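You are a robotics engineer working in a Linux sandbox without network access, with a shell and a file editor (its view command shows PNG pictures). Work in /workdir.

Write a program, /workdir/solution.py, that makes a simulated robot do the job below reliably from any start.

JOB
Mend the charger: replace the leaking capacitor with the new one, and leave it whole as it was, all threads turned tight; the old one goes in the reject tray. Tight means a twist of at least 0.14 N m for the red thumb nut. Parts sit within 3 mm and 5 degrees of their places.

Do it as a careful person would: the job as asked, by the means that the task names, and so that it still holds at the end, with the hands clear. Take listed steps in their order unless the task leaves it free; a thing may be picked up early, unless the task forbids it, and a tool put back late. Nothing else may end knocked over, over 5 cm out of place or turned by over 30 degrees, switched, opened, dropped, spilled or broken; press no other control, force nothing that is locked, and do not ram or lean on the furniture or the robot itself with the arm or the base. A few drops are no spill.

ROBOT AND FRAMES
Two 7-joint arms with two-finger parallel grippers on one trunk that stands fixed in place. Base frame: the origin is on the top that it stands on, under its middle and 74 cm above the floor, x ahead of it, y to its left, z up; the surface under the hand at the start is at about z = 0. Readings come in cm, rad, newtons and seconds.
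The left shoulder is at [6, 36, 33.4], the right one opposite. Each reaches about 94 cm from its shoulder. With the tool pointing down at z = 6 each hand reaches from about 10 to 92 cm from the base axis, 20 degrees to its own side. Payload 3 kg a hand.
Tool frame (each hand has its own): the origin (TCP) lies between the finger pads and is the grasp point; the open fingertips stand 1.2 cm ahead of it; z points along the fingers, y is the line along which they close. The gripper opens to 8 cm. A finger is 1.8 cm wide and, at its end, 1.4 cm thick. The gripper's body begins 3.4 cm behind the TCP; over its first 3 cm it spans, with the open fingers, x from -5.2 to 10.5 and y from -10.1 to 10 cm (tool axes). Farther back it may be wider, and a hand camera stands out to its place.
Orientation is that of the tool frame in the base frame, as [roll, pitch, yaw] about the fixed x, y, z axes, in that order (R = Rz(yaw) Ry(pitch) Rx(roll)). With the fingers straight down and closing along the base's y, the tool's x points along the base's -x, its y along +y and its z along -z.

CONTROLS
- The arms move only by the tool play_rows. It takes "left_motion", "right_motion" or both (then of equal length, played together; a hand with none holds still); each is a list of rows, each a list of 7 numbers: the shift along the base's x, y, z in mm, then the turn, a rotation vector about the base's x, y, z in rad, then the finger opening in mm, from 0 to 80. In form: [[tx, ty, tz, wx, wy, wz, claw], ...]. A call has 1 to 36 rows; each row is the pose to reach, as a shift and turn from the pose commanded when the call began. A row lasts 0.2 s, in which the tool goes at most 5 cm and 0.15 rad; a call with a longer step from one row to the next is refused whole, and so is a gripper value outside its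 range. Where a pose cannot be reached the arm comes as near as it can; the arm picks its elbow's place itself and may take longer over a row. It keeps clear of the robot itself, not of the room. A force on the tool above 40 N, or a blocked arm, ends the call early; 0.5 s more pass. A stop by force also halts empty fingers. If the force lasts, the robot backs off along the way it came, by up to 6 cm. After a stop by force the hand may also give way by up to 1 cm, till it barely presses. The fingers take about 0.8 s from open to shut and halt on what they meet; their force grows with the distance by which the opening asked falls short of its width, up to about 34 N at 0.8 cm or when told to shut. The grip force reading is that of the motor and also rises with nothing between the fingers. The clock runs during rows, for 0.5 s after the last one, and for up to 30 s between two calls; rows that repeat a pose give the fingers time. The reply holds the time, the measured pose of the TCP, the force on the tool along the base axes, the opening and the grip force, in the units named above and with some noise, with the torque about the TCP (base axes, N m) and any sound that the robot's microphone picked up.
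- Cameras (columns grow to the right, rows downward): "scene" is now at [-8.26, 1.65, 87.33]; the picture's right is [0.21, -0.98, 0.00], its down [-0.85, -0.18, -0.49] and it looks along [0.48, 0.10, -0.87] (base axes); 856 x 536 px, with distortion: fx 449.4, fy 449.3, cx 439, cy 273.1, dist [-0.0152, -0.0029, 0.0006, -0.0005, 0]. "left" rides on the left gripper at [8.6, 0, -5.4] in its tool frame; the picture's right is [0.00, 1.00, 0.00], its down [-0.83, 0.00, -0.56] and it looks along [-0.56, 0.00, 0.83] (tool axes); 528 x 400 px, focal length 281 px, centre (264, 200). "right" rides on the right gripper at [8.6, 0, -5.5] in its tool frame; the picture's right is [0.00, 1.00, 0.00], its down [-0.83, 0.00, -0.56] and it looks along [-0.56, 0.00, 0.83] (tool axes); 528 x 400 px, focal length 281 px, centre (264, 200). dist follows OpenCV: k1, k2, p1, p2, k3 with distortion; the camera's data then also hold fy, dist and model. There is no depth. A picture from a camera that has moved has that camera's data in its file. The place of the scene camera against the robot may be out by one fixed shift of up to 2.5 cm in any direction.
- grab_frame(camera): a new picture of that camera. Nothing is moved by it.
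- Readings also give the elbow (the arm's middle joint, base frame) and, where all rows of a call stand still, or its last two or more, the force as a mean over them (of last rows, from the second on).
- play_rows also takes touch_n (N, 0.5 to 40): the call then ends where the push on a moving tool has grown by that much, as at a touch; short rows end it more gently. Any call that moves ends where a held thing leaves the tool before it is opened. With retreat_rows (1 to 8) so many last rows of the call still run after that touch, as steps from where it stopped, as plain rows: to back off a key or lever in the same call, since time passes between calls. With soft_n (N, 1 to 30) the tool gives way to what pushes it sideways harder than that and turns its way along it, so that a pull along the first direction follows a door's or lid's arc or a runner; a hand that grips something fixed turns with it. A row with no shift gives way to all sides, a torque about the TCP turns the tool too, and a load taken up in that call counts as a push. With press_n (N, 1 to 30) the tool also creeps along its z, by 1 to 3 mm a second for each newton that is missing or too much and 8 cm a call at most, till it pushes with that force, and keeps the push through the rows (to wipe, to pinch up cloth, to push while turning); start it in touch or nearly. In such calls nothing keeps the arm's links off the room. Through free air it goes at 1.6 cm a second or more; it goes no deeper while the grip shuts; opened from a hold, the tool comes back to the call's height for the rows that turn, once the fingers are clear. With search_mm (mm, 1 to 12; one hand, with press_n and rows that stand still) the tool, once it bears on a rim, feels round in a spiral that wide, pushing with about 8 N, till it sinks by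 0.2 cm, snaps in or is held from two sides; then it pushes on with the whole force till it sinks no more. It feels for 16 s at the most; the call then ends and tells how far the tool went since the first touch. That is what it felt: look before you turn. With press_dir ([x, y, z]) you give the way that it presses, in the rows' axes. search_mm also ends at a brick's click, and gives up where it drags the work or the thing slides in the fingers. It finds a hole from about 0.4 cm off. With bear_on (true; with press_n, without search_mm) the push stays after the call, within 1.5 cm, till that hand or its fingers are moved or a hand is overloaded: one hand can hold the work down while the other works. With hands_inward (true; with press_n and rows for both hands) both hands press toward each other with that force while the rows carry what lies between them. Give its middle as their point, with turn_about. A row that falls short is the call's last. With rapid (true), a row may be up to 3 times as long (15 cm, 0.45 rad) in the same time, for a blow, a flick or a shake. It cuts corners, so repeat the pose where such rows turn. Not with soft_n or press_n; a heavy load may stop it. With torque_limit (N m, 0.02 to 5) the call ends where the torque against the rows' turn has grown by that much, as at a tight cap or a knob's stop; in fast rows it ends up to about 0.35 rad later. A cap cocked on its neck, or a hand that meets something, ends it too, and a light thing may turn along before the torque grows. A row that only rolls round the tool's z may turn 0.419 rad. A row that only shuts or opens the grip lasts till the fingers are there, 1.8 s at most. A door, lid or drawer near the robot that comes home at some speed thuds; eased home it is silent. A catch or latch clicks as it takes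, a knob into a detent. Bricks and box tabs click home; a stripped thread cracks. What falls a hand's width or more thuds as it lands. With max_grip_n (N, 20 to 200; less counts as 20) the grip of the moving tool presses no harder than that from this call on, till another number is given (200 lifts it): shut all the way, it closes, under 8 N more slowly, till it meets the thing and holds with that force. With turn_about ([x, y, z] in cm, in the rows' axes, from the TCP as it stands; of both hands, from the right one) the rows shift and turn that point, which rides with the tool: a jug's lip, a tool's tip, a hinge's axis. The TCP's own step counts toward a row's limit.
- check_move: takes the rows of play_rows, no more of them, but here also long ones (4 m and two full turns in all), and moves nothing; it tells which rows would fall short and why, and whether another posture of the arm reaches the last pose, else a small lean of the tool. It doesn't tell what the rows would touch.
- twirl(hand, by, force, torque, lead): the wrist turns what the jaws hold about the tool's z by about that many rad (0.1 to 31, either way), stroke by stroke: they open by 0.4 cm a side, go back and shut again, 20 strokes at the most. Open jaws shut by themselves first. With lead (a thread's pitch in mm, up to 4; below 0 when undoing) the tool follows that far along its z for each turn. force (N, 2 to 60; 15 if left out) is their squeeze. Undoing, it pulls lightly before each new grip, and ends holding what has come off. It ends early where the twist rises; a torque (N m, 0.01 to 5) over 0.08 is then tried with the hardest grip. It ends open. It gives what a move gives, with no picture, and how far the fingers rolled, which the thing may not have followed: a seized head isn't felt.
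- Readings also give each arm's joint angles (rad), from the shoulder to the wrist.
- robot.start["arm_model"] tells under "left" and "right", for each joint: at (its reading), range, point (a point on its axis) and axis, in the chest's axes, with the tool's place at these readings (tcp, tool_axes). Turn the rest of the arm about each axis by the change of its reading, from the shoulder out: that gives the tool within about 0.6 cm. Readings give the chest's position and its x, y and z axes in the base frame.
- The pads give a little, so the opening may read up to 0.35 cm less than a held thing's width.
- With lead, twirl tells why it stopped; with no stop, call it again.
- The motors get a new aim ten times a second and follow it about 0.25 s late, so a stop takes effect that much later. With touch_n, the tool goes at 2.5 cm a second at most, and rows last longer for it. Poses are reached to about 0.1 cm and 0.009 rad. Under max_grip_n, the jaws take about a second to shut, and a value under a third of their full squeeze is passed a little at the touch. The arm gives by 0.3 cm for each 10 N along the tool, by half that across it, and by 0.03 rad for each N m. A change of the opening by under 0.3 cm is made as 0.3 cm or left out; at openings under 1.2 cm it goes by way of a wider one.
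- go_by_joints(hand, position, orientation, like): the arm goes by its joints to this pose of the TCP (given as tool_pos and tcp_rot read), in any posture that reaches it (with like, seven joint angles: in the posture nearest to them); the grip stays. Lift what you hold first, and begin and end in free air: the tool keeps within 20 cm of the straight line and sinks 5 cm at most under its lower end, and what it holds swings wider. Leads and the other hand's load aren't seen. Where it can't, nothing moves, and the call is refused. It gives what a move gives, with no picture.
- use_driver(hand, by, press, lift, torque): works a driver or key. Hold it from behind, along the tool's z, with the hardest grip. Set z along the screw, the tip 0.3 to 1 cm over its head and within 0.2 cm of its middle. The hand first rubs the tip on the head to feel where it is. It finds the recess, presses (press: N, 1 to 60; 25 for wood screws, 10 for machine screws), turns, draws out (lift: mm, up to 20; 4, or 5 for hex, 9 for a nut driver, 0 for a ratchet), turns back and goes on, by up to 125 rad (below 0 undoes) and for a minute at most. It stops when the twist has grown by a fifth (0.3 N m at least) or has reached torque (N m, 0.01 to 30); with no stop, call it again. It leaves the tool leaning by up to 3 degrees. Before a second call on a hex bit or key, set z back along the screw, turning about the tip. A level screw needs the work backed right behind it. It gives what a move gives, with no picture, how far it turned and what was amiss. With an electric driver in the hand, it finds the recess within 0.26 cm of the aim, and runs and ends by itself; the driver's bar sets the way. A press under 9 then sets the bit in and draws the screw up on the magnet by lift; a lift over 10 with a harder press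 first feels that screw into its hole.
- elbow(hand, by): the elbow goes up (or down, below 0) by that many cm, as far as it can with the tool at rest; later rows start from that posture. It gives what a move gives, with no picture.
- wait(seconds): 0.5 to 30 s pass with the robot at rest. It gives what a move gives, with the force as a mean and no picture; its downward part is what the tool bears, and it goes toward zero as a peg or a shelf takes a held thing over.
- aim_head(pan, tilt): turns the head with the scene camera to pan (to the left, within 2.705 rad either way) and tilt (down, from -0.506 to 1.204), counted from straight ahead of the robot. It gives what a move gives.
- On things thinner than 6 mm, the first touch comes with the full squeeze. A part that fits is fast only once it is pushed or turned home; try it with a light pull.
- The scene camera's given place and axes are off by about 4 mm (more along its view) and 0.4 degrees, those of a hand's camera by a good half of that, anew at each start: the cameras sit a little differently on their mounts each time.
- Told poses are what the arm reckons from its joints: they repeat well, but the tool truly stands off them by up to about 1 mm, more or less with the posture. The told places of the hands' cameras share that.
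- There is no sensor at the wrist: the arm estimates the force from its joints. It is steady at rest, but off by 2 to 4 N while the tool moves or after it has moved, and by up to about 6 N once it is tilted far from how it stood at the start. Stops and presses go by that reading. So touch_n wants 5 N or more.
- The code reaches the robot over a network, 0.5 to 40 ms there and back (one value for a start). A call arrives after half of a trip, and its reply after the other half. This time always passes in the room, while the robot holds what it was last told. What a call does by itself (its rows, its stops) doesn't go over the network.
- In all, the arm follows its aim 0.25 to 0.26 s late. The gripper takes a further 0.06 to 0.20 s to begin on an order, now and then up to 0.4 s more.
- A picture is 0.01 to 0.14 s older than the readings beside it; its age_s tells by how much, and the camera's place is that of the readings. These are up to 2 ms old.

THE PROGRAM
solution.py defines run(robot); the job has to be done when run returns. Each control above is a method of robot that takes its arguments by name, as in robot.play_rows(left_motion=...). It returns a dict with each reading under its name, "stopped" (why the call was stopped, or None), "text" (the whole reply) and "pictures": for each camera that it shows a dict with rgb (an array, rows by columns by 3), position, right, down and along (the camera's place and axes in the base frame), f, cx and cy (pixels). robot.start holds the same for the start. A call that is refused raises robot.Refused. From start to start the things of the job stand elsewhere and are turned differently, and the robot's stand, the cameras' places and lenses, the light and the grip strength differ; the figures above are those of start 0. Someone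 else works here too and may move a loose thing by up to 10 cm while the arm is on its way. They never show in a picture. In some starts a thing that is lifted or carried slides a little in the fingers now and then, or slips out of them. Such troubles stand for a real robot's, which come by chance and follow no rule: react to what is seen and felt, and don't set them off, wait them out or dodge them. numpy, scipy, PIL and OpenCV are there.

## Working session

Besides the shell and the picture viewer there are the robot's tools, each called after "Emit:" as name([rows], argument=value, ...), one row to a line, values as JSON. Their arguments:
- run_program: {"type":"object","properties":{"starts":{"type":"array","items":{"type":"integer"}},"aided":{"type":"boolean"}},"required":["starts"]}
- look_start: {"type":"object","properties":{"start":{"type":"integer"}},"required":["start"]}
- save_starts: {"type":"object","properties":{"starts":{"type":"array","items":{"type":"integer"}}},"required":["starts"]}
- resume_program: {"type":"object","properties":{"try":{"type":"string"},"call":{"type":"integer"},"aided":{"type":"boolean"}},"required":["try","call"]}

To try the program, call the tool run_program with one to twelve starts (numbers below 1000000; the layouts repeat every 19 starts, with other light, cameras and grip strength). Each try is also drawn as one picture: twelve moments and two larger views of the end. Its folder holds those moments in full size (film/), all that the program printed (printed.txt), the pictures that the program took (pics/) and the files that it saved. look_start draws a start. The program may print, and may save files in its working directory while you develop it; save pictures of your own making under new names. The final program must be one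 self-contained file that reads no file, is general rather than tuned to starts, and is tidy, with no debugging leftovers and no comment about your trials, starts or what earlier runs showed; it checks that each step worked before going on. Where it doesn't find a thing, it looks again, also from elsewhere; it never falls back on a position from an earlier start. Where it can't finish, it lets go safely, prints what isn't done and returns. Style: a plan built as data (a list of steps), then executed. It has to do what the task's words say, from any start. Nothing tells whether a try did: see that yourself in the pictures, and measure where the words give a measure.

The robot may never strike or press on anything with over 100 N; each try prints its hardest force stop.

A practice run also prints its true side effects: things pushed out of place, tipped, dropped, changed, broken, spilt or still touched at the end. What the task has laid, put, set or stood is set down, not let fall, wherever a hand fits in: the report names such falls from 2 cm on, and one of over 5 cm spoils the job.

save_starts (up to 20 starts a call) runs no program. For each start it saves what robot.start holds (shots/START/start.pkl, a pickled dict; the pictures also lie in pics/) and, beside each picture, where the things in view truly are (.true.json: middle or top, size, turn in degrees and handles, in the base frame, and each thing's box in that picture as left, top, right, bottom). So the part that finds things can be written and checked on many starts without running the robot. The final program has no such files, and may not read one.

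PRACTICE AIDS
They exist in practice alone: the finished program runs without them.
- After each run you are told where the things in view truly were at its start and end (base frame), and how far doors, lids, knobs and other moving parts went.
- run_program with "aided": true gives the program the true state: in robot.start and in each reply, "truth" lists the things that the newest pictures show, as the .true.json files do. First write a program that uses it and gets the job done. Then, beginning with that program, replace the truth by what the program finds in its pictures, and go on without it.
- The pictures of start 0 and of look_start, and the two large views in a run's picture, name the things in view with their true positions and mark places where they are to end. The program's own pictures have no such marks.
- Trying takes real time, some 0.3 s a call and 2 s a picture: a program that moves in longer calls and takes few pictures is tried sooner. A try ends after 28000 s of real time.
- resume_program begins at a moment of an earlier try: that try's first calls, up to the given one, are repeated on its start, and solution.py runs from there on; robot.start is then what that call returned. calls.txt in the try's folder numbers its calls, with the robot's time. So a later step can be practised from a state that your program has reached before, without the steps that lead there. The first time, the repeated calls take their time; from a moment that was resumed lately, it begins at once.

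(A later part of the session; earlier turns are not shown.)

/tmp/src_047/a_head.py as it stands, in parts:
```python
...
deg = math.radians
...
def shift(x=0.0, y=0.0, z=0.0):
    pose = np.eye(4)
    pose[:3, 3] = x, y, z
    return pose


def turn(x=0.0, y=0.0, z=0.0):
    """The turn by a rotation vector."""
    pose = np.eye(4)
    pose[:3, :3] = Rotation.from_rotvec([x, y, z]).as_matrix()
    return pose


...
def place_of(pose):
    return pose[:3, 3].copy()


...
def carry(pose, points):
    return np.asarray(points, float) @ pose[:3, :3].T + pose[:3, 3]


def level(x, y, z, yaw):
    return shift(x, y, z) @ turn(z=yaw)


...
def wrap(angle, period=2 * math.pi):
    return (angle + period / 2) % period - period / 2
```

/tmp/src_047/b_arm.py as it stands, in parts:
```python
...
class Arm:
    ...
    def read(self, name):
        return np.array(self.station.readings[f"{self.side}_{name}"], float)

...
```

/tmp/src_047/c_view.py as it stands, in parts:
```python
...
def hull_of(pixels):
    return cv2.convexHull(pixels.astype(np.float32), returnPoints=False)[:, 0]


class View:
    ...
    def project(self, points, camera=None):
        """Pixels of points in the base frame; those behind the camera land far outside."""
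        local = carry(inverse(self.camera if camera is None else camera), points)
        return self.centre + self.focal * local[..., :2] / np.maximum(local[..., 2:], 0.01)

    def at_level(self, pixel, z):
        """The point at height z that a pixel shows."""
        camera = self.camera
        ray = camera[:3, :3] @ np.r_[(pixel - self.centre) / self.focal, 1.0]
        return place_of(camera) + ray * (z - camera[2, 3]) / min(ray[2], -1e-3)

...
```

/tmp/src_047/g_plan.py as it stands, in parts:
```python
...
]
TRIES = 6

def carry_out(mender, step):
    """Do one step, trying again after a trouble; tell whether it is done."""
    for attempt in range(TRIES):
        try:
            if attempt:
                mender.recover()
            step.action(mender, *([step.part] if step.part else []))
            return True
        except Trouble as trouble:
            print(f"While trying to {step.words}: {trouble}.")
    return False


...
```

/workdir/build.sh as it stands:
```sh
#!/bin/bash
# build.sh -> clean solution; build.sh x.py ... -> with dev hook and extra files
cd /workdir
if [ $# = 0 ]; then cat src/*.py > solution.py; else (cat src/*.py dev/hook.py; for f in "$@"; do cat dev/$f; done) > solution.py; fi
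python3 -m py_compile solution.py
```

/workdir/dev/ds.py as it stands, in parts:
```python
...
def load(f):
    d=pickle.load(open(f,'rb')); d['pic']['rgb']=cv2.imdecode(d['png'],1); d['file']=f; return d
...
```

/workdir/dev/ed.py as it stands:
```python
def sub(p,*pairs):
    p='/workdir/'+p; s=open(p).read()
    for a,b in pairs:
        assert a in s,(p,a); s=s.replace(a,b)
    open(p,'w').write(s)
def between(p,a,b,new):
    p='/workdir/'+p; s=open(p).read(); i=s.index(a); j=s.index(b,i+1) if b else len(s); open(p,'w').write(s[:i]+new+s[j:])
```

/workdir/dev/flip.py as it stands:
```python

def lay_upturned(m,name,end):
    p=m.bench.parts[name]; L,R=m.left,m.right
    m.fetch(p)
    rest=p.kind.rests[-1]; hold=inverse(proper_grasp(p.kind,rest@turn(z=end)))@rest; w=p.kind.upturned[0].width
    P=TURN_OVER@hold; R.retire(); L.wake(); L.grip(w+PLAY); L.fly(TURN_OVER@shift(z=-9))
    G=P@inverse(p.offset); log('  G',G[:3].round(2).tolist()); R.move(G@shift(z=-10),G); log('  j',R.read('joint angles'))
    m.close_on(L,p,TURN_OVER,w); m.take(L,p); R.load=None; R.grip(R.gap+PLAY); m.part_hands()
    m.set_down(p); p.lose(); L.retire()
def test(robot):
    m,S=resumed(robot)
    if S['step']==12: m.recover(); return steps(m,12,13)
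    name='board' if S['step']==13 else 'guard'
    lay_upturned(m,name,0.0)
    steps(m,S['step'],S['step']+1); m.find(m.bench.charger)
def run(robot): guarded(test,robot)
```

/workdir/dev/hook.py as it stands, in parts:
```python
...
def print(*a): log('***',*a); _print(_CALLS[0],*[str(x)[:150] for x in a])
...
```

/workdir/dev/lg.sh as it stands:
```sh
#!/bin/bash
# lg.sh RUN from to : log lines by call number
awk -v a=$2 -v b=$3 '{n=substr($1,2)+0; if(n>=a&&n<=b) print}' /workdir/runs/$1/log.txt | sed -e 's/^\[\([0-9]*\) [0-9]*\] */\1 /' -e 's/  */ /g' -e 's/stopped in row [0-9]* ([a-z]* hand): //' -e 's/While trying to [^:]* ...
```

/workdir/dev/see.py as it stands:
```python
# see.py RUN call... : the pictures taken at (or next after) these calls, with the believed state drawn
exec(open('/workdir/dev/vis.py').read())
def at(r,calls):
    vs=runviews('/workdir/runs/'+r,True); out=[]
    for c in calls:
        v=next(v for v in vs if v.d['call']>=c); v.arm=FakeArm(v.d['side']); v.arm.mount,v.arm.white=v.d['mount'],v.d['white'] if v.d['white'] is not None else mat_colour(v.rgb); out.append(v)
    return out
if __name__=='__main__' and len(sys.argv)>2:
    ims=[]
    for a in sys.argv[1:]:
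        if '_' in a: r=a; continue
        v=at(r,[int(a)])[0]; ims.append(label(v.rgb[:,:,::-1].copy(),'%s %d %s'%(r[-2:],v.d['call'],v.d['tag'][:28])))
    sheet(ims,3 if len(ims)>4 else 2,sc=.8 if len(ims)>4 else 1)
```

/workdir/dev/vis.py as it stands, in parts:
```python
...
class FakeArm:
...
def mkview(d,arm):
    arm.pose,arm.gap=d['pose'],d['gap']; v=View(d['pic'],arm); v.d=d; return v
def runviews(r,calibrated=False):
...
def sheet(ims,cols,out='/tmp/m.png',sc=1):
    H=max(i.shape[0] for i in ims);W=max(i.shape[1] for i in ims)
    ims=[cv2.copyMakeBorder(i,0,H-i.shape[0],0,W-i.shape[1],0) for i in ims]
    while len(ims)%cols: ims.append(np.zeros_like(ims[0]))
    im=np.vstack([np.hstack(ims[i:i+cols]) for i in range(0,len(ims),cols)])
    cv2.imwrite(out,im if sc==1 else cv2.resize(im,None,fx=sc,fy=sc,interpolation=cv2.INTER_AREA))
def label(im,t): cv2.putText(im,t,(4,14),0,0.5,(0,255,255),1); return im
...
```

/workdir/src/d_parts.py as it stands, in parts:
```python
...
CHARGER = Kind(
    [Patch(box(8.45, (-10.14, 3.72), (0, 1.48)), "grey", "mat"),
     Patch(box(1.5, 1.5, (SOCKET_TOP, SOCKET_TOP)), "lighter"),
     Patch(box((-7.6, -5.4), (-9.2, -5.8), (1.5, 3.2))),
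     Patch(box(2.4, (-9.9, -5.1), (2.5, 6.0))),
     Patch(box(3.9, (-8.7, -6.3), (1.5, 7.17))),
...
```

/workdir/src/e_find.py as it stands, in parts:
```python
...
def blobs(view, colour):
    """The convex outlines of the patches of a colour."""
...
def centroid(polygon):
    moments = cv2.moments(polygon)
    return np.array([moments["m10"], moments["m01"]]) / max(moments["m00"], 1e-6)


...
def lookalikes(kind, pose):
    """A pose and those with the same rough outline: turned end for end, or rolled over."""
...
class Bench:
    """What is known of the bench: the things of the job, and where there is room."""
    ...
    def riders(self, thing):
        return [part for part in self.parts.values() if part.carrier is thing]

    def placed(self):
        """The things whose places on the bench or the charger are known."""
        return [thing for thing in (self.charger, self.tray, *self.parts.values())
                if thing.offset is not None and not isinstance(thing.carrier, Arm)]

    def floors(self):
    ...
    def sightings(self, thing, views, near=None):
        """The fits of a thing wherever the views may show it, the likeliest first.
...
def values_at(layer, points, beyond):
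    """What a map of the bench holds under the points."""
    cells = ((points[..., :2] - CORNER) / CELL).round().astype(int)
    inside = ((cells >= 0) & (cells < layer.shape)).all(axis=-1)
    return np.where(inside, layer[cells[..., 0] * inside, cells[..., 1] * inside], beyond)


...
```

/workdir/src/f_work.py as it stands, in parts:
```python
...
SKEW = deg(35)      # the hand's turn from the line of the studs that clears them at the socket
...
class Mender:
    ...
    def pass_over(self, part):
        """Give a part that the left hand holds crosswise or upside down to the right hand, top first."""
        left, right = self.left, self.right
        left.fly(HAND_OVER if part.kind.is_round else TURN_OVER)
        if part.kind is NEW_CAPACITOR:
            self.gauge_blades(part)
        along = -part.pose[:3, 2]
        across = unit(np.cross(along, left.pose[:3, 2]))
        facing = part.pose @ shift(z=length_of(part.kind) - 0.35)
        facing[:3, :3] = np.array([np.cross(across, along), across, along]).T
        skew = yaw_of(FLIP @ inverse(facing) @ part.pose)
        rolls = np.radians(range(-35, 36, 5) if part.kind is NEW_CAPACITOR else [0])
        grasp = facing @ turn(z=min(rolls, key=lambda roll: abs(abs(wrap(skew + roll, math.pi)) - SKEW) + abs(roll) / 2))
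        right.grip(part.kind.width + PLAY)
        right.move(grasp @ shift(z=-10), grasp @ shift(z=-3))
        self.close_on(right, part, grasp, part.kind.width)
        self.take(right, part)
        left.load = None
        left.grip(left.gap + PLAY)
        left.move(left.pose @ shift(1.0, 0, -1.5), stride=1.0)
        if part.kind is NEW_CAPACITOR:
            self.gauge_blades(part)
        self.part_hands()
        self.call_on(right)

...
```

View /tmp/m.png

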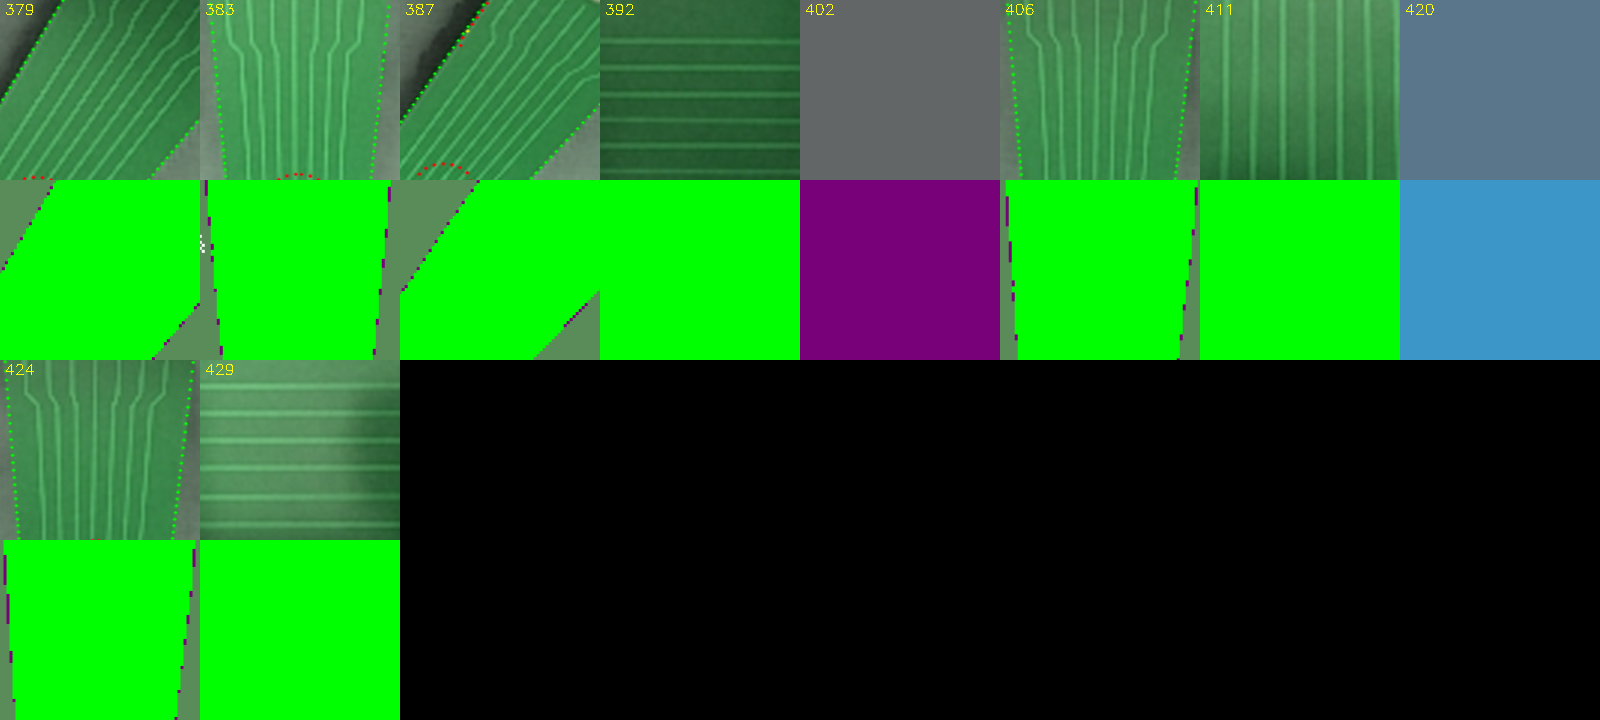

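```bash
cd /workdir && cat > /tmp/e7.py <<'EOF'
exec(open('/workdir/dev/ed.py').read())
between('src/e_find.py','''    colour, index = kind.mark
''','''def lookalikes(''','''    colour, index = kind.mark
    corners = kind.patches[index].corners

    def shape(pose):
        pixels = np.clip(view.project(carry(pose, corners)), 0, view.rgb.shape[1::-1])
        return pixels[hull_of(pixels)].astype(np.float32)

    def overlap(pose):
        common = cv2.intersectConvexConvex(blob, shape(pose))[0]
        return common / (cv2.contourArea(blob) + cv2.contourArea(shape(pose)) - common)

    for blob, rest, (floor, extent) in itertools.product(blobs(view, colour), kind.rests, floors):
        middle = carry(rest, corners).mean(axis=0)
        spot = view.at_level(centroid(blob), floor + middle[2])
        if not values_at(extent, spot, beyond=False):
            continue
        poses = [level(*spot, yaw) @ shift(*-middle) @ rest for yaw in np.arange(0, math.pi, deg(7.5))]
        if not 0.4 < cv2.contourArea(blob) / max(cv2.contourArea(shape(poses[0])), 1.0) < 2.5:
            continue
        poses = [max(poses, key=overlap)]
        for _ in range(3):
            poses.append(shift(*spot - view.at_level(centroid(shape(poses[-1])), spot[2])) @ poses[-1])
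        pose = max(poses, key=overlap)
        if overlap(pose) > 0.45:
            yield from lookalikes(kind, pose)


''')
EOF
cat dev/ed.py; python3 /tmp/e7.py; sed -n '/^def guesses/,/^def shape_of/p' src/e_find.py | tail -22; ./build.sh full.py; python3 dev/sg.py 048_start83 board 376 408 | cut -c1-130; python3 dev/sg.py 043_start58 guard 364 385 | cut -c1-130
```

```text
def sub(p,*pairs):
    p='/workdir/'+p; s=open(p).read()
    for a,b in pairs:
        assert a in s,(p,a); s=s.replace(a,b)
    open(p,'w').write(s)
def between(p,a,b,new):
    p='/workdir/'+p; s=open(p).read(); i=s.index(a); j=s.index(b,i+1) if b else len(s); open(p,'w').write(s[:i]+new+s[j:])
            continue
        poses = [level(*spot, yaw) @ shift(*-middle) @ rest for yaw in np.arange(0, math.pi, deg(7.5))]
        if not 0.4 < cv2.contourArea(blob) / max(cv2.contourArea(shape(poses[0])), 1.0) < 2.5:
            continue
        poses = [max(poses, key=overlap)]
        for _ in range(3):
            poses.append(shift(*spot - view.at_level(centroid(shape(poses[-1])), spot[2])) @ poses[-1])
        pose = max(poses, key=overlap)
        if overlap(pose) > 0.45:
            yield from lookalikes(kind, pose)


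def lookalikes(kind, pose):
    """A pose and those with the same rough outline: turned end for end, or rolled over."""
    middle = middle_of(kind, pose)
    ends = [pose, shift(*middle) @ turn(z=math.pi) @ shift(*-middle) @ pose]
    if kind.is_round and is_lying(pose):
        return [end @ turn(z=deg(roll)) for end in ends for roll in range(0, 180 if kind.period else 1, 45)]
    return ends if kind.period > math.pi else ends[:1]


def shape_of(thing, riders):
379 r [([16.8, -17.0, 1.3], 180)] s1.00 m148 t180 h0 [ 16.8 -16.9   1.2] | s1.00 m148 t180 h-180  | s0.99 m117 t179 h0  | s0.99 m1
383 r [([16.8, -17.0, 1.3], 180)] s0.94 m108 t180 h-180 [ 16.9 -16.9   1.2] | s0.94 m107 t180 h0  | s0.97 m90 t179 h-180  | s0.97 
     pair s0.97 m256 t180 h0 [ 16.8 -16.9   1.2] | s0.97 m256 t180 h-180  | s0.97 m256 t180 h0  | s0.97 m256 t180 h-180 
387 r [([16.8, -17.0, 1.3], 180)] s0.91 m116 t180 h-180 [ 16.8 -16.9   1.2] | s0.91 m114 t180 h0  | s0.91 m92 t180 h-180  | s0.91 
     pair s0.93 m224 t180 h0 [ 16.8 -16.9   1.2] | s0.93 m224 t180 h-180  | s0.93 m223 t180 h0  | s0.93 m223 t180 h-180 
392 r [([16.8, -17.0, 1.3], 180)] s0.99 m177 t180 h0 [ 16.9 -16.9   1.2] | s0.99 m176 t180 h-180  | s0.98 m141 t180 h0  | s0.98 m1
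     pair s0.95 m289 t180 h-180 [ 16.9 -16.9   1.2] | s0.95 m289 t180 h-180  | s0.95 m288 t180 h0  | s0.95 m288 t180 h0 
402 r [([16.8, -17.0, 1.3], 180)]  n0 0.0s
     pair s0.99 m177 t180 h0 [ 16.9 -16.9   1.2] | s0.99 m176 t180 h-180  | s0.98 m141 t180 h0  | s0.98 m141 t180 h-180 
406 r [([16.8, -17.0, 1.3], 180)] s0.96 m121 t180 h0 [ 16.8 -16.9   1.2] | s0.96 m121 t180 h-180  | s0.96 m97 t180 h-180  | s0.95 
     pair s0.96 m121 t180 h0 [ 16.8 -16.9   1.2] | s0.96 m121 t180 h-180  | s0.96 m97 t180 h-180  | s0.95 m96 t179 h0 
368 r [([29.4, -15.1, 0.8], 0)]  n0 0.0s
371 r [([29.4, -15.1, 0.8], 0)] s0.99 m214 t0 h89 [ 29.5 -15.2   0.8] | s0.90 m149 t180 h89  n2 0.2s
     pair s0.99 m214 t0 h89 [ 29.5 -15.2   0.8] | s0.90 m149 t180 h89 
374 r [([29.4, -15.1, 0.8], 0)] s0.98 m180 t0 h89 [ 29.5 -15.2   0.8] | s0.61 m74 t180 h89  n2 0.2s
     pair s0.98 m394 t0 h89 [ 29.5 -15.2   0.8] | s0.98 m394 t0 h89  | s0.68 m186 t180 h89  | s0.67 m184 t180 h89 
378 r [([29.4, -15.1, 0.8], 0)] s0.85 m126 t0 h89 [ 29.5 -15.2   0.8] | s0.87 m103 t2 h89  | s0.41 m33 t180 h89  n3 0.2s
     pair s0.93 m307 t0 h89 [ 29.5 -15.2   0.8] | s0.92 m306 t0 h89  | s0.92 m245 t2 h89  | s0.92 m244 t1 h89 
382 r [([29.4, -15.1, 0.8], 0)] s0.96 m346 t0 h89 [ 29.5 -15.2   0.8] | s0.99 m285 t1 h89  | s0.81 m166 t180 h89  | s0.83 m138 t17
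     pair s0.93 m472 t0 h89 [ 29.5 -15.2   0.8] | s0.92 m464 t0 h89  | s0.95 m387 t1 h89  | s0.95 m386 t1 h89 
```

```bash
cd /workdir && cat > dev/sv.py <<'EOF'
# sv.py RUNGLOB : survey regression
__name__='x'; exec(open('/workdir/dev/see.py').read())
for r in sorted(sum((glob.glob('runs/'+a+'*') for a in sys.argv[1:]),[])):
    vs=[]
    for f in sorted(glob.glob(r+'/v00[1-4].pkl')):
        d=load(f); a=FakeArm(); a.white=d['white']; v=mkview(d,a); v.d=d; vs.append(v)
    b=Bench(); s=r[-2:]
    for t,n in((b.charger,'charger'),(b.tray,'reject tray'),(b.parts['new capacitor'],'new capacitor')):
        f=next(((i,f) for i,v in enumerate(vs) for f in b.sightings(t,[v]) if f.support>.5),None)
        if not f: s+=' | none'; continue
        t.offset=f[1].pose; m=carry(t.pose,[0,-3.2,5.6]) if t.kind is CHARGER else t.middle
        tr=[x['centre'] for v in vs for x in v.d['truth'] if x['name']==n and 'centre' in x]
        s+=' | v%d s%.2f e%.1f'%(f[0],f[1].support,math.dist(m[:2],tr[0][:2]) if tr else -1)
    print(s)
EOF
python3 dev/sv.py 046 047 | paste - -; ./build.sh st.py flip.py
```

```text
42 | v0 s0.93 e0.1 | v0 s0.97 e0.1 | v0 s0.89 e0.2	44 | v0 s0.91 e0.0 | v0 s0.93 e0.1 | v1 s0.74 e0.3
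60 | v0 s0.92 e0.1 | v0 s0.91 e0.2 | v0 s0.59 e0.3	61 | v0 s0.90 e0.4 | v0 s0.99 e0.4 | v0 s0.95 e0.3
66 | v0 s0.70 e0.1 | v0 s0.75 e0.1 | v0 s0.77 e0.3	67 | v0 s0.73 e0.6 | v0 s0.87 e0.2 | v0 s0.71 e0.7
68 | v0 s0.78 e0.4 | v0 s0.86 e0.4 | v0 s0.78 e0.5	69 | v0 s0.81 e0.2 | v0 s0.84 e0.2 | v0 s0.83 e0.4
71 | v1 s0.87 e0.1 | v0 s0.81 e0.2 | v0 s0.88 e0.2	72 | v1 s0.86 e0.2 | v0 s0.93 e0.1 | v0 s0.76 e0.1
73 | v0 s0.92 e0.2 | v0 s0.99 e0.3 | v0 s0.66 e0.3	74 | v1 s0.81 e0.3 | v0 s0.90 e0.4 | v0 s0.98 e0.6
75 | v0 s0.78 e0.1 | v0 s0.81 e0.1 | v0 s0.95 e0.2	76 | v1 s0.75 e0.2 | v0 s0.61 e0.3 | v0 s0.62 e0.3
77 | v0 s0.92 e0.4 | v0 s0.83 e0.4 | v0 s0.76 e0.5	78 | v0 s0.80 e0.4 | v0 s0.86 e0.3 | v0 s0.95 e0.3
79 | v0 s0.90 e0.3 | v0 s0.73 e0.2 | v0 s0.64 e0.3	80 | v0 s0.85 e0.4 | v0 s0.95 e0.4 | v0 s0.91 e0.5
81 | v0 s0.93 e0.3 | v0 s0.95 e0.3 | v0 s0.85 e0.3	82 | v0 s0.77 e0.4 | v0 s0.92 e0.4 | v1 s0.78 e0.3
83 | v1 s0.87 e0.2 | v0 s0.92 e0.1 | v0 s0.79 e0.1	84 | v0 s0.93 e0.2 | v0 s0.72 e0.1 | v0 s0.81 e0.1
85 | v0 s0.69 e0.3 | v0 s0.79 e0.2 | v0 s0.78 e0.4	86 | v0 s0.88 e0.2 | v0 s0.87 e0.1 | v0 s0.76 e0.2
```

Emit:
resume_program(try="runs/047_start83", call=320, aided=true)

```text
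start 83: the program ran to its end; ended at 965 s after 137 calls; force stops 0; side effects: none; picture: runs/049_start83/film.png
truly, at the start (base frame, cm): regulator board middle [32.8, 15.0, 7.9], turned -90.0 degrees; slotted guard middle [32.8, 15.0, 9.5], turned -90.0 degrees; new capacitor middle [18.4, 9.8, 1.5], turned 77.0 degrees; red thumb nut middle [32.8, 20.8, 10.9], turned -90.0 degrees; red thumb nut middle [32.8, 9.2, 10.9], turned -90.0 degrees; leaking capacitor middle [32.8, 15.0, 4.2], turned -90.0 degrees; reject tray top [40.2, -3.4, 0.4], turned 89.0 degrees; charger leaflet middle [59.1, 11.1, 13.3], turned -85.0 degrees; reject tray middle [40.2, -3.4, 1.4], turned -91.0 degrees; charger middle [36.0, 15.0, 5.6], turned -90.0 degrees; red plug middle [36.3, -26.2, 0.7], turned -20.0 degrees
truly, at the end (base frame, cm): regulator board middle [32.8, 15.1, 7.9], turned -90.0 degrees; spacer sleeve middle [11.9, 13.9, 1.6], turned -105.0 degrees; spacer sleeve middle [20.0, 22.9, 1.6], turned -60.0 degrees; slotted guard middle [20.0, -3.1, 0.8], turned -90.0 degrees; new capacitor middle [32.8, 14.9, 4.2], turned 90.0 degrees; red thumb nut middle [34.0, -12.9, 0.7], turned 130.0 degrees; red thumb nut middle [17.0, 17.1, 0.7], turned 86.0 degrees; leaking capacitor middle [39.5, -3.6, 1.9], turned -72.0 degrees; reject tray top [40.2, -3.4, 0.4], turned 89.0 degrees; charger middle [36.0, 15.0, 5.6], turned -90.0 degrees; capacitor holder middle [30.5, 0.4, 0.6], turned -102.0 degrees; reject tray middle [40.2, -3.4, 1.4], turned -91.0 degrees; charger leaflet middle [59.1, 11.1, 13.3], turned -85.0 degrees; yellow plug middle [32.6, -23.4, 0.7], turned -20.0 degrees; black plug middle [28.7, -24.2, 0.7], turned -20.0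 degrees; red plug middle [36.3, -26.2, 0.7], turned -20.0 degrees
```

```bash
cd /workdir && dev/lg.sh 049_start83 340 470 150 | grep -v elbow
```

```text
345 G [[0.0, -1.0, 0.0, 36.0], [-0.39, 0.0, 0.92, -3.52], [-0.92, -0.0, -0.39, 31.04]]
346 j [ 0.83 -0.42 -0.22 2.76 1.66 0.78 -2.29]
349 take hold[3.69 0. 3.5 ] rot[166.2 0. 69.1] gap4.75
358 choose_place [ 22.1 -17. 2.3] yaw-0 lean45 tilt180 rest180
363 play_rows z2.33 F [0.4, 1.8, 0.8] gap 4.75 TOUCH 
366 set_down board s0.99 [ 16.82 -17.06 1.21] yaw-0.1 tilt180.0 err[ 0.02 0.04 -0.09] true -180.0/180
372 STEP 13 put the board back j [-0.6 -0.6 -0. 0. ]
378 find charger [36.05 15.17 5.6 ] yaw90.0 err[ 0.05 0.17 -0. ] true -90.0/0
390 examine board at [ 17. -17. 1.] s0.93/m220/t180/z0.0 s0.92/m219/t180/z-0.0 s0.92/m218/t180/z0.0 n16 1s [ 16.85 -17. 1.21] yaw0.1 tilt180.0 err[ 0.
390 find board [ 16.85 -17. 1.21] yaw0.1 tilt180.0 err[ 0.05 0.1 -0.09] true -180.0/180
399 choose_grasp left pass it over w4.8 [ 21.8 -17. 2.3] yaw0 lean45 awk0.0
403 confirm board d[-0.02 -0.05 0. ] dyaw-0.1 s1.00
406 take hold[3.61 0. 3.47] rot[166.2 0. 69.2] gap4.75
414 take hold[0.01 0. 2. ] rot[0. 0. 0.] gap2.93
424 choose_place [18. 10. 2.] yaw30 lean0 tilt0 rest0
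428 play_rows z2.14 F [0.5, -0.2, 2.1] gap 2.93 TOUCH 
431 set_down board s0.88 [18.04 10.2 1.2 ] yaw30.0 err[ 0.14 0.1 -0.1 ] true -150.0/0
435 find board [18.02 10.14 1.2 ] yaw30.0 err[ 0.12 0.04 -0.1 ] true -150.0/0
436 choose_grasp right fit it w3.0 [18. 10.1 1.8] yaw30 lean-0 awk0.0
440 confirm board d[0.03 0.04 0. ] dyaw0.0 s0.87
443 take hold[-0.01 -0. 1.8 ] rot[-0. -0. -0.] gap2.95
447 gauge hold[-0.03 -0.04 1.75] rot[-0.3 0. -0. ] s0.73 [32.93 15.15 14.58] yaw89.9 tilt0.3 err[ 0.03 0.15 -0.02] true -90.0/0
447 confirm charger d[ 0.18 -0.12 0. ] dyaw0.1 s0.69
450 play_rows z8.47 F [0.2, -1.1, 1.2] gap 2.95 TOUCH 
450 slide_home board left 0.02 F[ 0.2 -1.1 1.2]
457 find charger [36.06 15.14 5.6 ] yaw89.8 err[ 0.06 0.14 -0. ] true -90.0/0
```

Emit:
resume_program(try="runs/047_start81", call=411, aided=true)

```text
start 81: the program ran to its end; ended at 1029 s after 144 calls; force stops 0; side effects: none; picture: runs/050_start81/film.png
truly, at the start (base frame, cm): regulator board middle [22.8, 15.0, 7.9], turned -90.0 degrees; slotted guard middle [22.8, 15.0, 9.5], turned -90.0 degrees; new capacitor middle [12.5, -9.7, 1.5], turned 101.0 degrees; red thumb nut middle [22.8, 20.8, 10.9], turned -90.0 degrees; red thumb nut middle [22.8, 9.2, 10.9], turned -90.0 degrees; leaking capacitor middle [22.8, 15.0, 4.2], turned -90.0 degrees; reject tray top [29.3, -5.5, 0.4], turned 84.0 degrees; charger leaflet middle [49.1, 6.4, 13.3], turned -81.0 degrees; reject tray middle [29.3, -5.5, 1.4], turned -96.0 degrees
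truly, at the end (base frame, cm): regulator board middle [22.8, 15.1, 7.9], turned -90.0 degrees; spacer sleeve middle [22.8, 20.8, 8.5], turned -93.0 degrees; spacer sleeve middle [22.8, 9.2, 8.5], turned -90.0 degrees; slotted guard middle [22.8, 15.0, 9.5], turned -90.0 degrees; new capacitor middle [22.7, 15.0, 4.2], turned 90.0 degrees; red thumb nut middle [22.1, -11.0, 0.7], turned 85.0 degrees; red thumb nut middle [29.0, -13.9, 0.7], turned 143.0 degrees; leaking capacitor middle [27.9, -4.9, 1.9], turned 23.0 degrees; reject tray top [29.3, -5.5, 0.4], turned 84.0 degrees; charger middle [25.9, 15.0, 5.6], turned -90.0 degrees; reject tray middle [29.3, -5.5, 1.4], turned -96.0 degrees; charger leaflet middle [49.1, 6.4, 13.3], turned -81.0 degrees; capacitor holder middle [7.9, 12.3, 0.6], turned -94.0 degrees; yellow plug middle [22.6, -23.4, 0.7], turned -20.0 degrees; black plug middle [18.7, -24.2, 0.7], turned -20.0 degrees; red plug middle [26.3, -26.2, 0.7], turned -20.0 degrees
```

Emit:
resume_program(try="runs/047_start76", call=384, aided=true)

```text
start 76: the program ran to its end; ended at 987 s after 119 calls; force stops 0; side effects: none; picture: runs/051_start76/film.png
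truly, at the start (base frame, cm): regulator board middle [32.8, 15.0, 7.9], turned -90.0 degrees; slotted guard middle [32.8, 15.0, 9.5], turned -90.0 degrees; new capacitor middle [24.1, 18.1, 1.5], turned 151.0 degrees; red thumb nut middle [32.8, 20.8, 10.9], turned -90.0 degrees; red thumb nut middle [32.8, 9.2, 10.9], turned -90.0 degrees; leaking capacitor middle [32.8, 15.0, 4.2], turned -90.0 degrees; reject tray top [38.5, -1.2, 0.4], turned 97.0 degrees; charger leaflet middle [56.7, 16.7, 13.3], turned -89.0 degrees; reject tray middle [38.5, -1.2, 1.4], turned -83.0 degrees; charger middle [36.0, 15.0, 5.6], turned -90.0 degrees; capacitor holder middle [25.1, 0.4, 0.6], turned -119.0 degrees
truly, at the end (base frame, cm): regulator board middle [14.1, 13.2, 2.9], turned -90.0 degrees; spacer sleeve middle [36.1, -11.0, 1.6], turned -89.0 degrees; spacer sleeve middle [22.2, 9.1, 1.6], turned -150.0 degrees; slotted guard middle [14.1, 13.1, 0.8], turned -90.0 degrees; new capacitor middle [32.7, 15.0, 4.2], turned 90.0 degrees; red thumb nut middle [29.0, -13.1, 0.7], turned 113.0 degrees; red thumb nut middle [25.1, -8.1, 0.7], turned 132.0 degrees; leaking capacitor middle [37.7, -1.5, 1.9], turned -94.0 degrees; charger middle [35.9, 15.0, 5.6], turned -90.0 degrees; capacitor holder middle [25.1, 0.4, 0.6], turned -119.0 degrees; reject tray middle [38.5, -1.2, 1.4], turned -83.0 degrees; charger leaflet middle [56.7, 16.7, 13.3], turned -89.0 degrees; yellow plug middle [32.6, -23.4, 0.7], turned -20.0 degrees; black plug middle [28.7, -24.2, 0.7], turned -20.0 degrees; white plug middle [25.0, -25.4, 0.7], turned -20.0 degrees; red plug middle [36.3, -26.2, 0.7], turned -20.0 degrees
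```

```bash
cd /workdir && cp -r src /tmp/src_051 && cat > /tmp/z.py <<'EOF'
__name__='x'; exec(open('/workdir/dev/see.py').read())
ims=[]
for r in ('047_start83','047_start78'):
  best={}
  for v in runviews('runs/'+r,True):
    for name in ('new capacitor','leaking capacitor'):
        ts=[t for t in v.d['truth'] or [] if t['name']==name and 'centre' in t]
        if not ts: continue
        c=v.project(np.array(ts[0]['centre'])); dist=math.dist(ts[0]['centre'],place_of(v.camera))
        if 30<c[0]<500 and 30<c[1]<370: best.setdefault(name,[]).append((dist,v.d['call'],v,c))
  for name,n in (('new capacitor',4),('leaking capacitor',2)):
    for dist,call,v,c in sorted(best[name],key=lambda x:x[:2])[:n]:
        sc=dist/6.5
        ims.append(label(cv2.getRectSubPix(cv2.resize(v.rgb[...,::-1].copy(),None,fx=sc,fy=sc,interpolation=cv2.INTER_CUBIC),(250,250),tuple((sc*c).tolist())),'%d %s'%(call,v.d['side'][0])))
sheet(ims,6)
EOF
python3 /tmp/z.py; grep -h -A3 -i "new capacitor" shots/0/*.true.json shots/0/pics/*.true.json 2>/dev/null | head -12 | cut -c1-400
```

```text
{"time_s": 0.0, "things": [{"name": "regulator board", "centre": [32.8, 15.0, 7.9], "size": [14.4, 4.8, 2.5], "yaw": -90.0, "tilt": 0, "foot_top_z": [6.7, 9.2]}, {"name": "slotted guard", "centre": [32.8, 15.0, 9.5], "size": [14.8, 5.5, 1.6], "yaw": -90.0, "tilt": 0, "foot_top_z": [8.7, 10.3]}, {"name": "new capacitor", "centre": [24.1, 18.1, 1.5], "size": [3.0, 3.0, 4.7], "yaw": 151.0, "tilt": 90
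--
{"time_s": 0.0, "things": [{"name": "regulator board", "centre": [32.8, 15.0, 7.9], "size": [14.4, 4.8, 2.5], "yaw": -90.0, "tilt": 0, "foot_top_z": [6.7, 9.2]}, {"name": "slotted guard", "centre": [32.8, 15.0, 9.5], "size": [14.8, 5.5, 1.6], "yaw": -90.0, "tilt": 0, "foot_top_z": [8.7, 10.3]}, {"name": "new capacitor", "centre": [24.1, 18.1, 1.5], "size": [3.0, 3.0, 4.7], "yaw": 151.0, "tilt": 90
--
{"time_s": 0.0, "things": [{"name": "regulator board", "centre": [32.8, 15.0, 7.9], "size": [14.4, 4.8, 2.5], "yaw": -90.0, "tilt": 0, "foot_top_z": [6.7, 9.2], "box": [382, 266, 457, 298]}, {"name": "slotted guard", "centre": [32.8, 15.0, 9.5], "size": [14.8, 5.5, 1.6], "yaw": -90.0, "tilt": 0, "foot_top_z": [8.7, 10.3], "box": [378, 254, 459, 296]}, {"name": "new capacitor", "centre": [24.1, 18.
```

View /tmp/m.png

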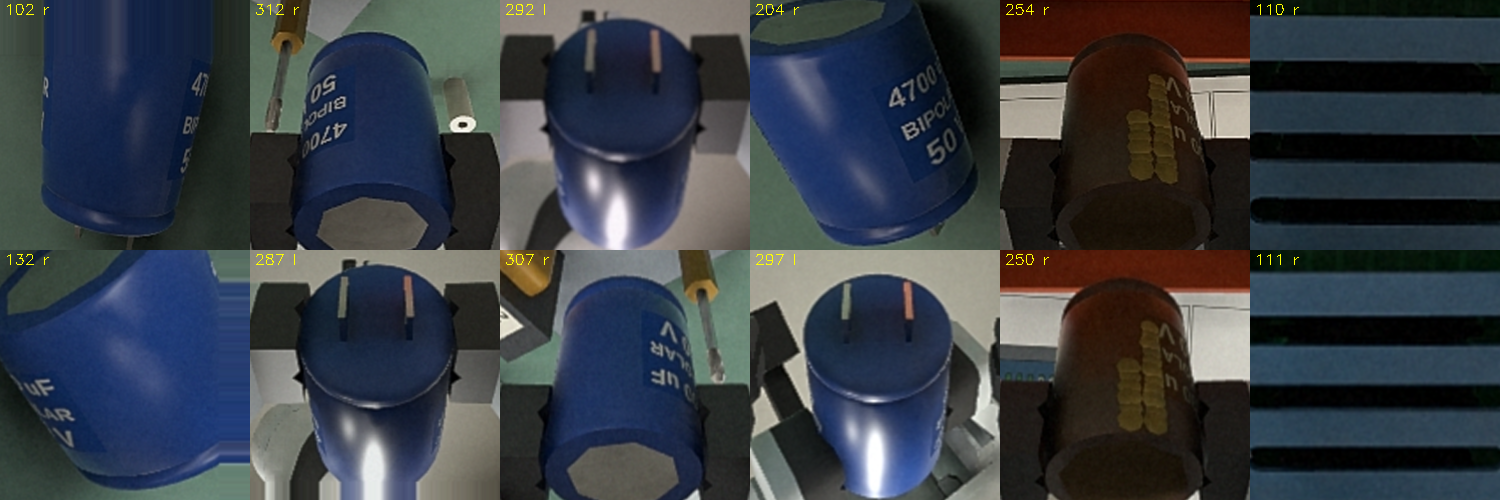

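```bash
cd /workdir && ./build.sh && awk 'length>120{print FILENAME":"FNR": "length}' src/*.py; cat > dev/unused.py <<'EOF'
import ast,re,collections
s=open('/workdir/solution.py').read(); t=ast.parse(s)
words=collections.Counter(n.id for n in ast.walk(t) if isinstance(n,ast.Name) and isinstance(n.ctx,ast.Load))
words.update(n.attr for n in ast.walk(t) if isinstance(n,ast.Attribute) and isinstance(n.ctx,ast.Load))
for n in ast.walk(t):
    if isinstance(n,(ast.FunctionDef,ast.ClassDef)) and not words[n.name] and not n.name.startswith('__'): print('def',n.name)
    if isinstance(n,(ast.Import,ast.ImportFrom)):
        for a in n.names:
            if not words[(a.asname or a.name)]: print('import',a.name)
    if isinstance(n,ast.Attribute) and isinstance(n.ctx,ast.Store) and not words[n.attr]: print('attr',n.attr)
    if isinstance(n,ast.FunctionDef):
        loads={m.id for m in ast.walk(n) if isinstance(m,ast.Name) and isinstance(m.ctx,ast.Load)}
        for m in ast.walk(n):
            if isinstance(m,ast.Name) and isinstance(m.ctx,ast.Store) and m.id not in loads and m.id!='_': print('local',n.name,m.id)
        for a in n.args.args:
            if a.arg not in loads and a.arg!='self': print('arg',n.name,a.arg)
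for n in t.body:
    if isinstance(n,ast.Assign):
        for m in ast.walk(n):
            if isinstance(m,ast.Name) and isinstance(m.ctx,ast.Store) and not words[m.id]: print('global',m.id)
EOF
python3 dev/unused.py; wc -l solution.py
```

```text
src/f_work.py:329: 121
local note clear
local note clear
1769 solution.py
```

```bash
cd /workdir && cat > /tmp/e8.py <<'EOF'
exec(open('/workdir/dev/ed.py').read())
sub('src/f_work.py',
('''        grasp = facing @ turn(z=min(rolls, key=lambda roll: abs(abs(wrap(skew + roll, math.pi)) - SKEW) + abs(roll) / 2))
''','''        misfits = np.abs(np.abs(wrap(skew + rolls, math.pi)) - SKEW) + np.abs(rolls) / 2
        grasp = facing @ turn(z=rolls[misfits.argmin()])
'''))
sub('src/e_find.py',
('''        return [thing for thing in (self.charger, self.tray, *self.parts.values())
                if thing.offset is not None and not isinstance(thing.carrier, Arm)]
''','''        loose = [thing for thing in (self.charger, self.tray, *self.parts.values()) if thing.is_loose]
        return loose + (self.riders(self.charger) if self.charger.is_loose else [])
'''))
sub('src/g_plan.py',('TRIES = 6','TRIES = 8'),
('except Trouble as trouble:','except (Trouble, ValueError, cv2.error) as trouble:'))
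EOF
python3 /tmp/e8.py; ./build.sh && awk 'length>120{print FILENAME":"FNR": "length}' src/*.py; python3 dev/sv.py 047_start8 | head -3
```

```text
80 | v0 s0.85 e0.4 | v0 s0.95 e0.4 | v0 s0.91 e0.5
81 | v0 s0.93 e0.3 | v0 s0.95 e0.3 | v0 s0.85 e0.3
82 | v0 s0.77 e0.4 | v0 s0.92 e0.4 | v1 s0.78 e0.3
```

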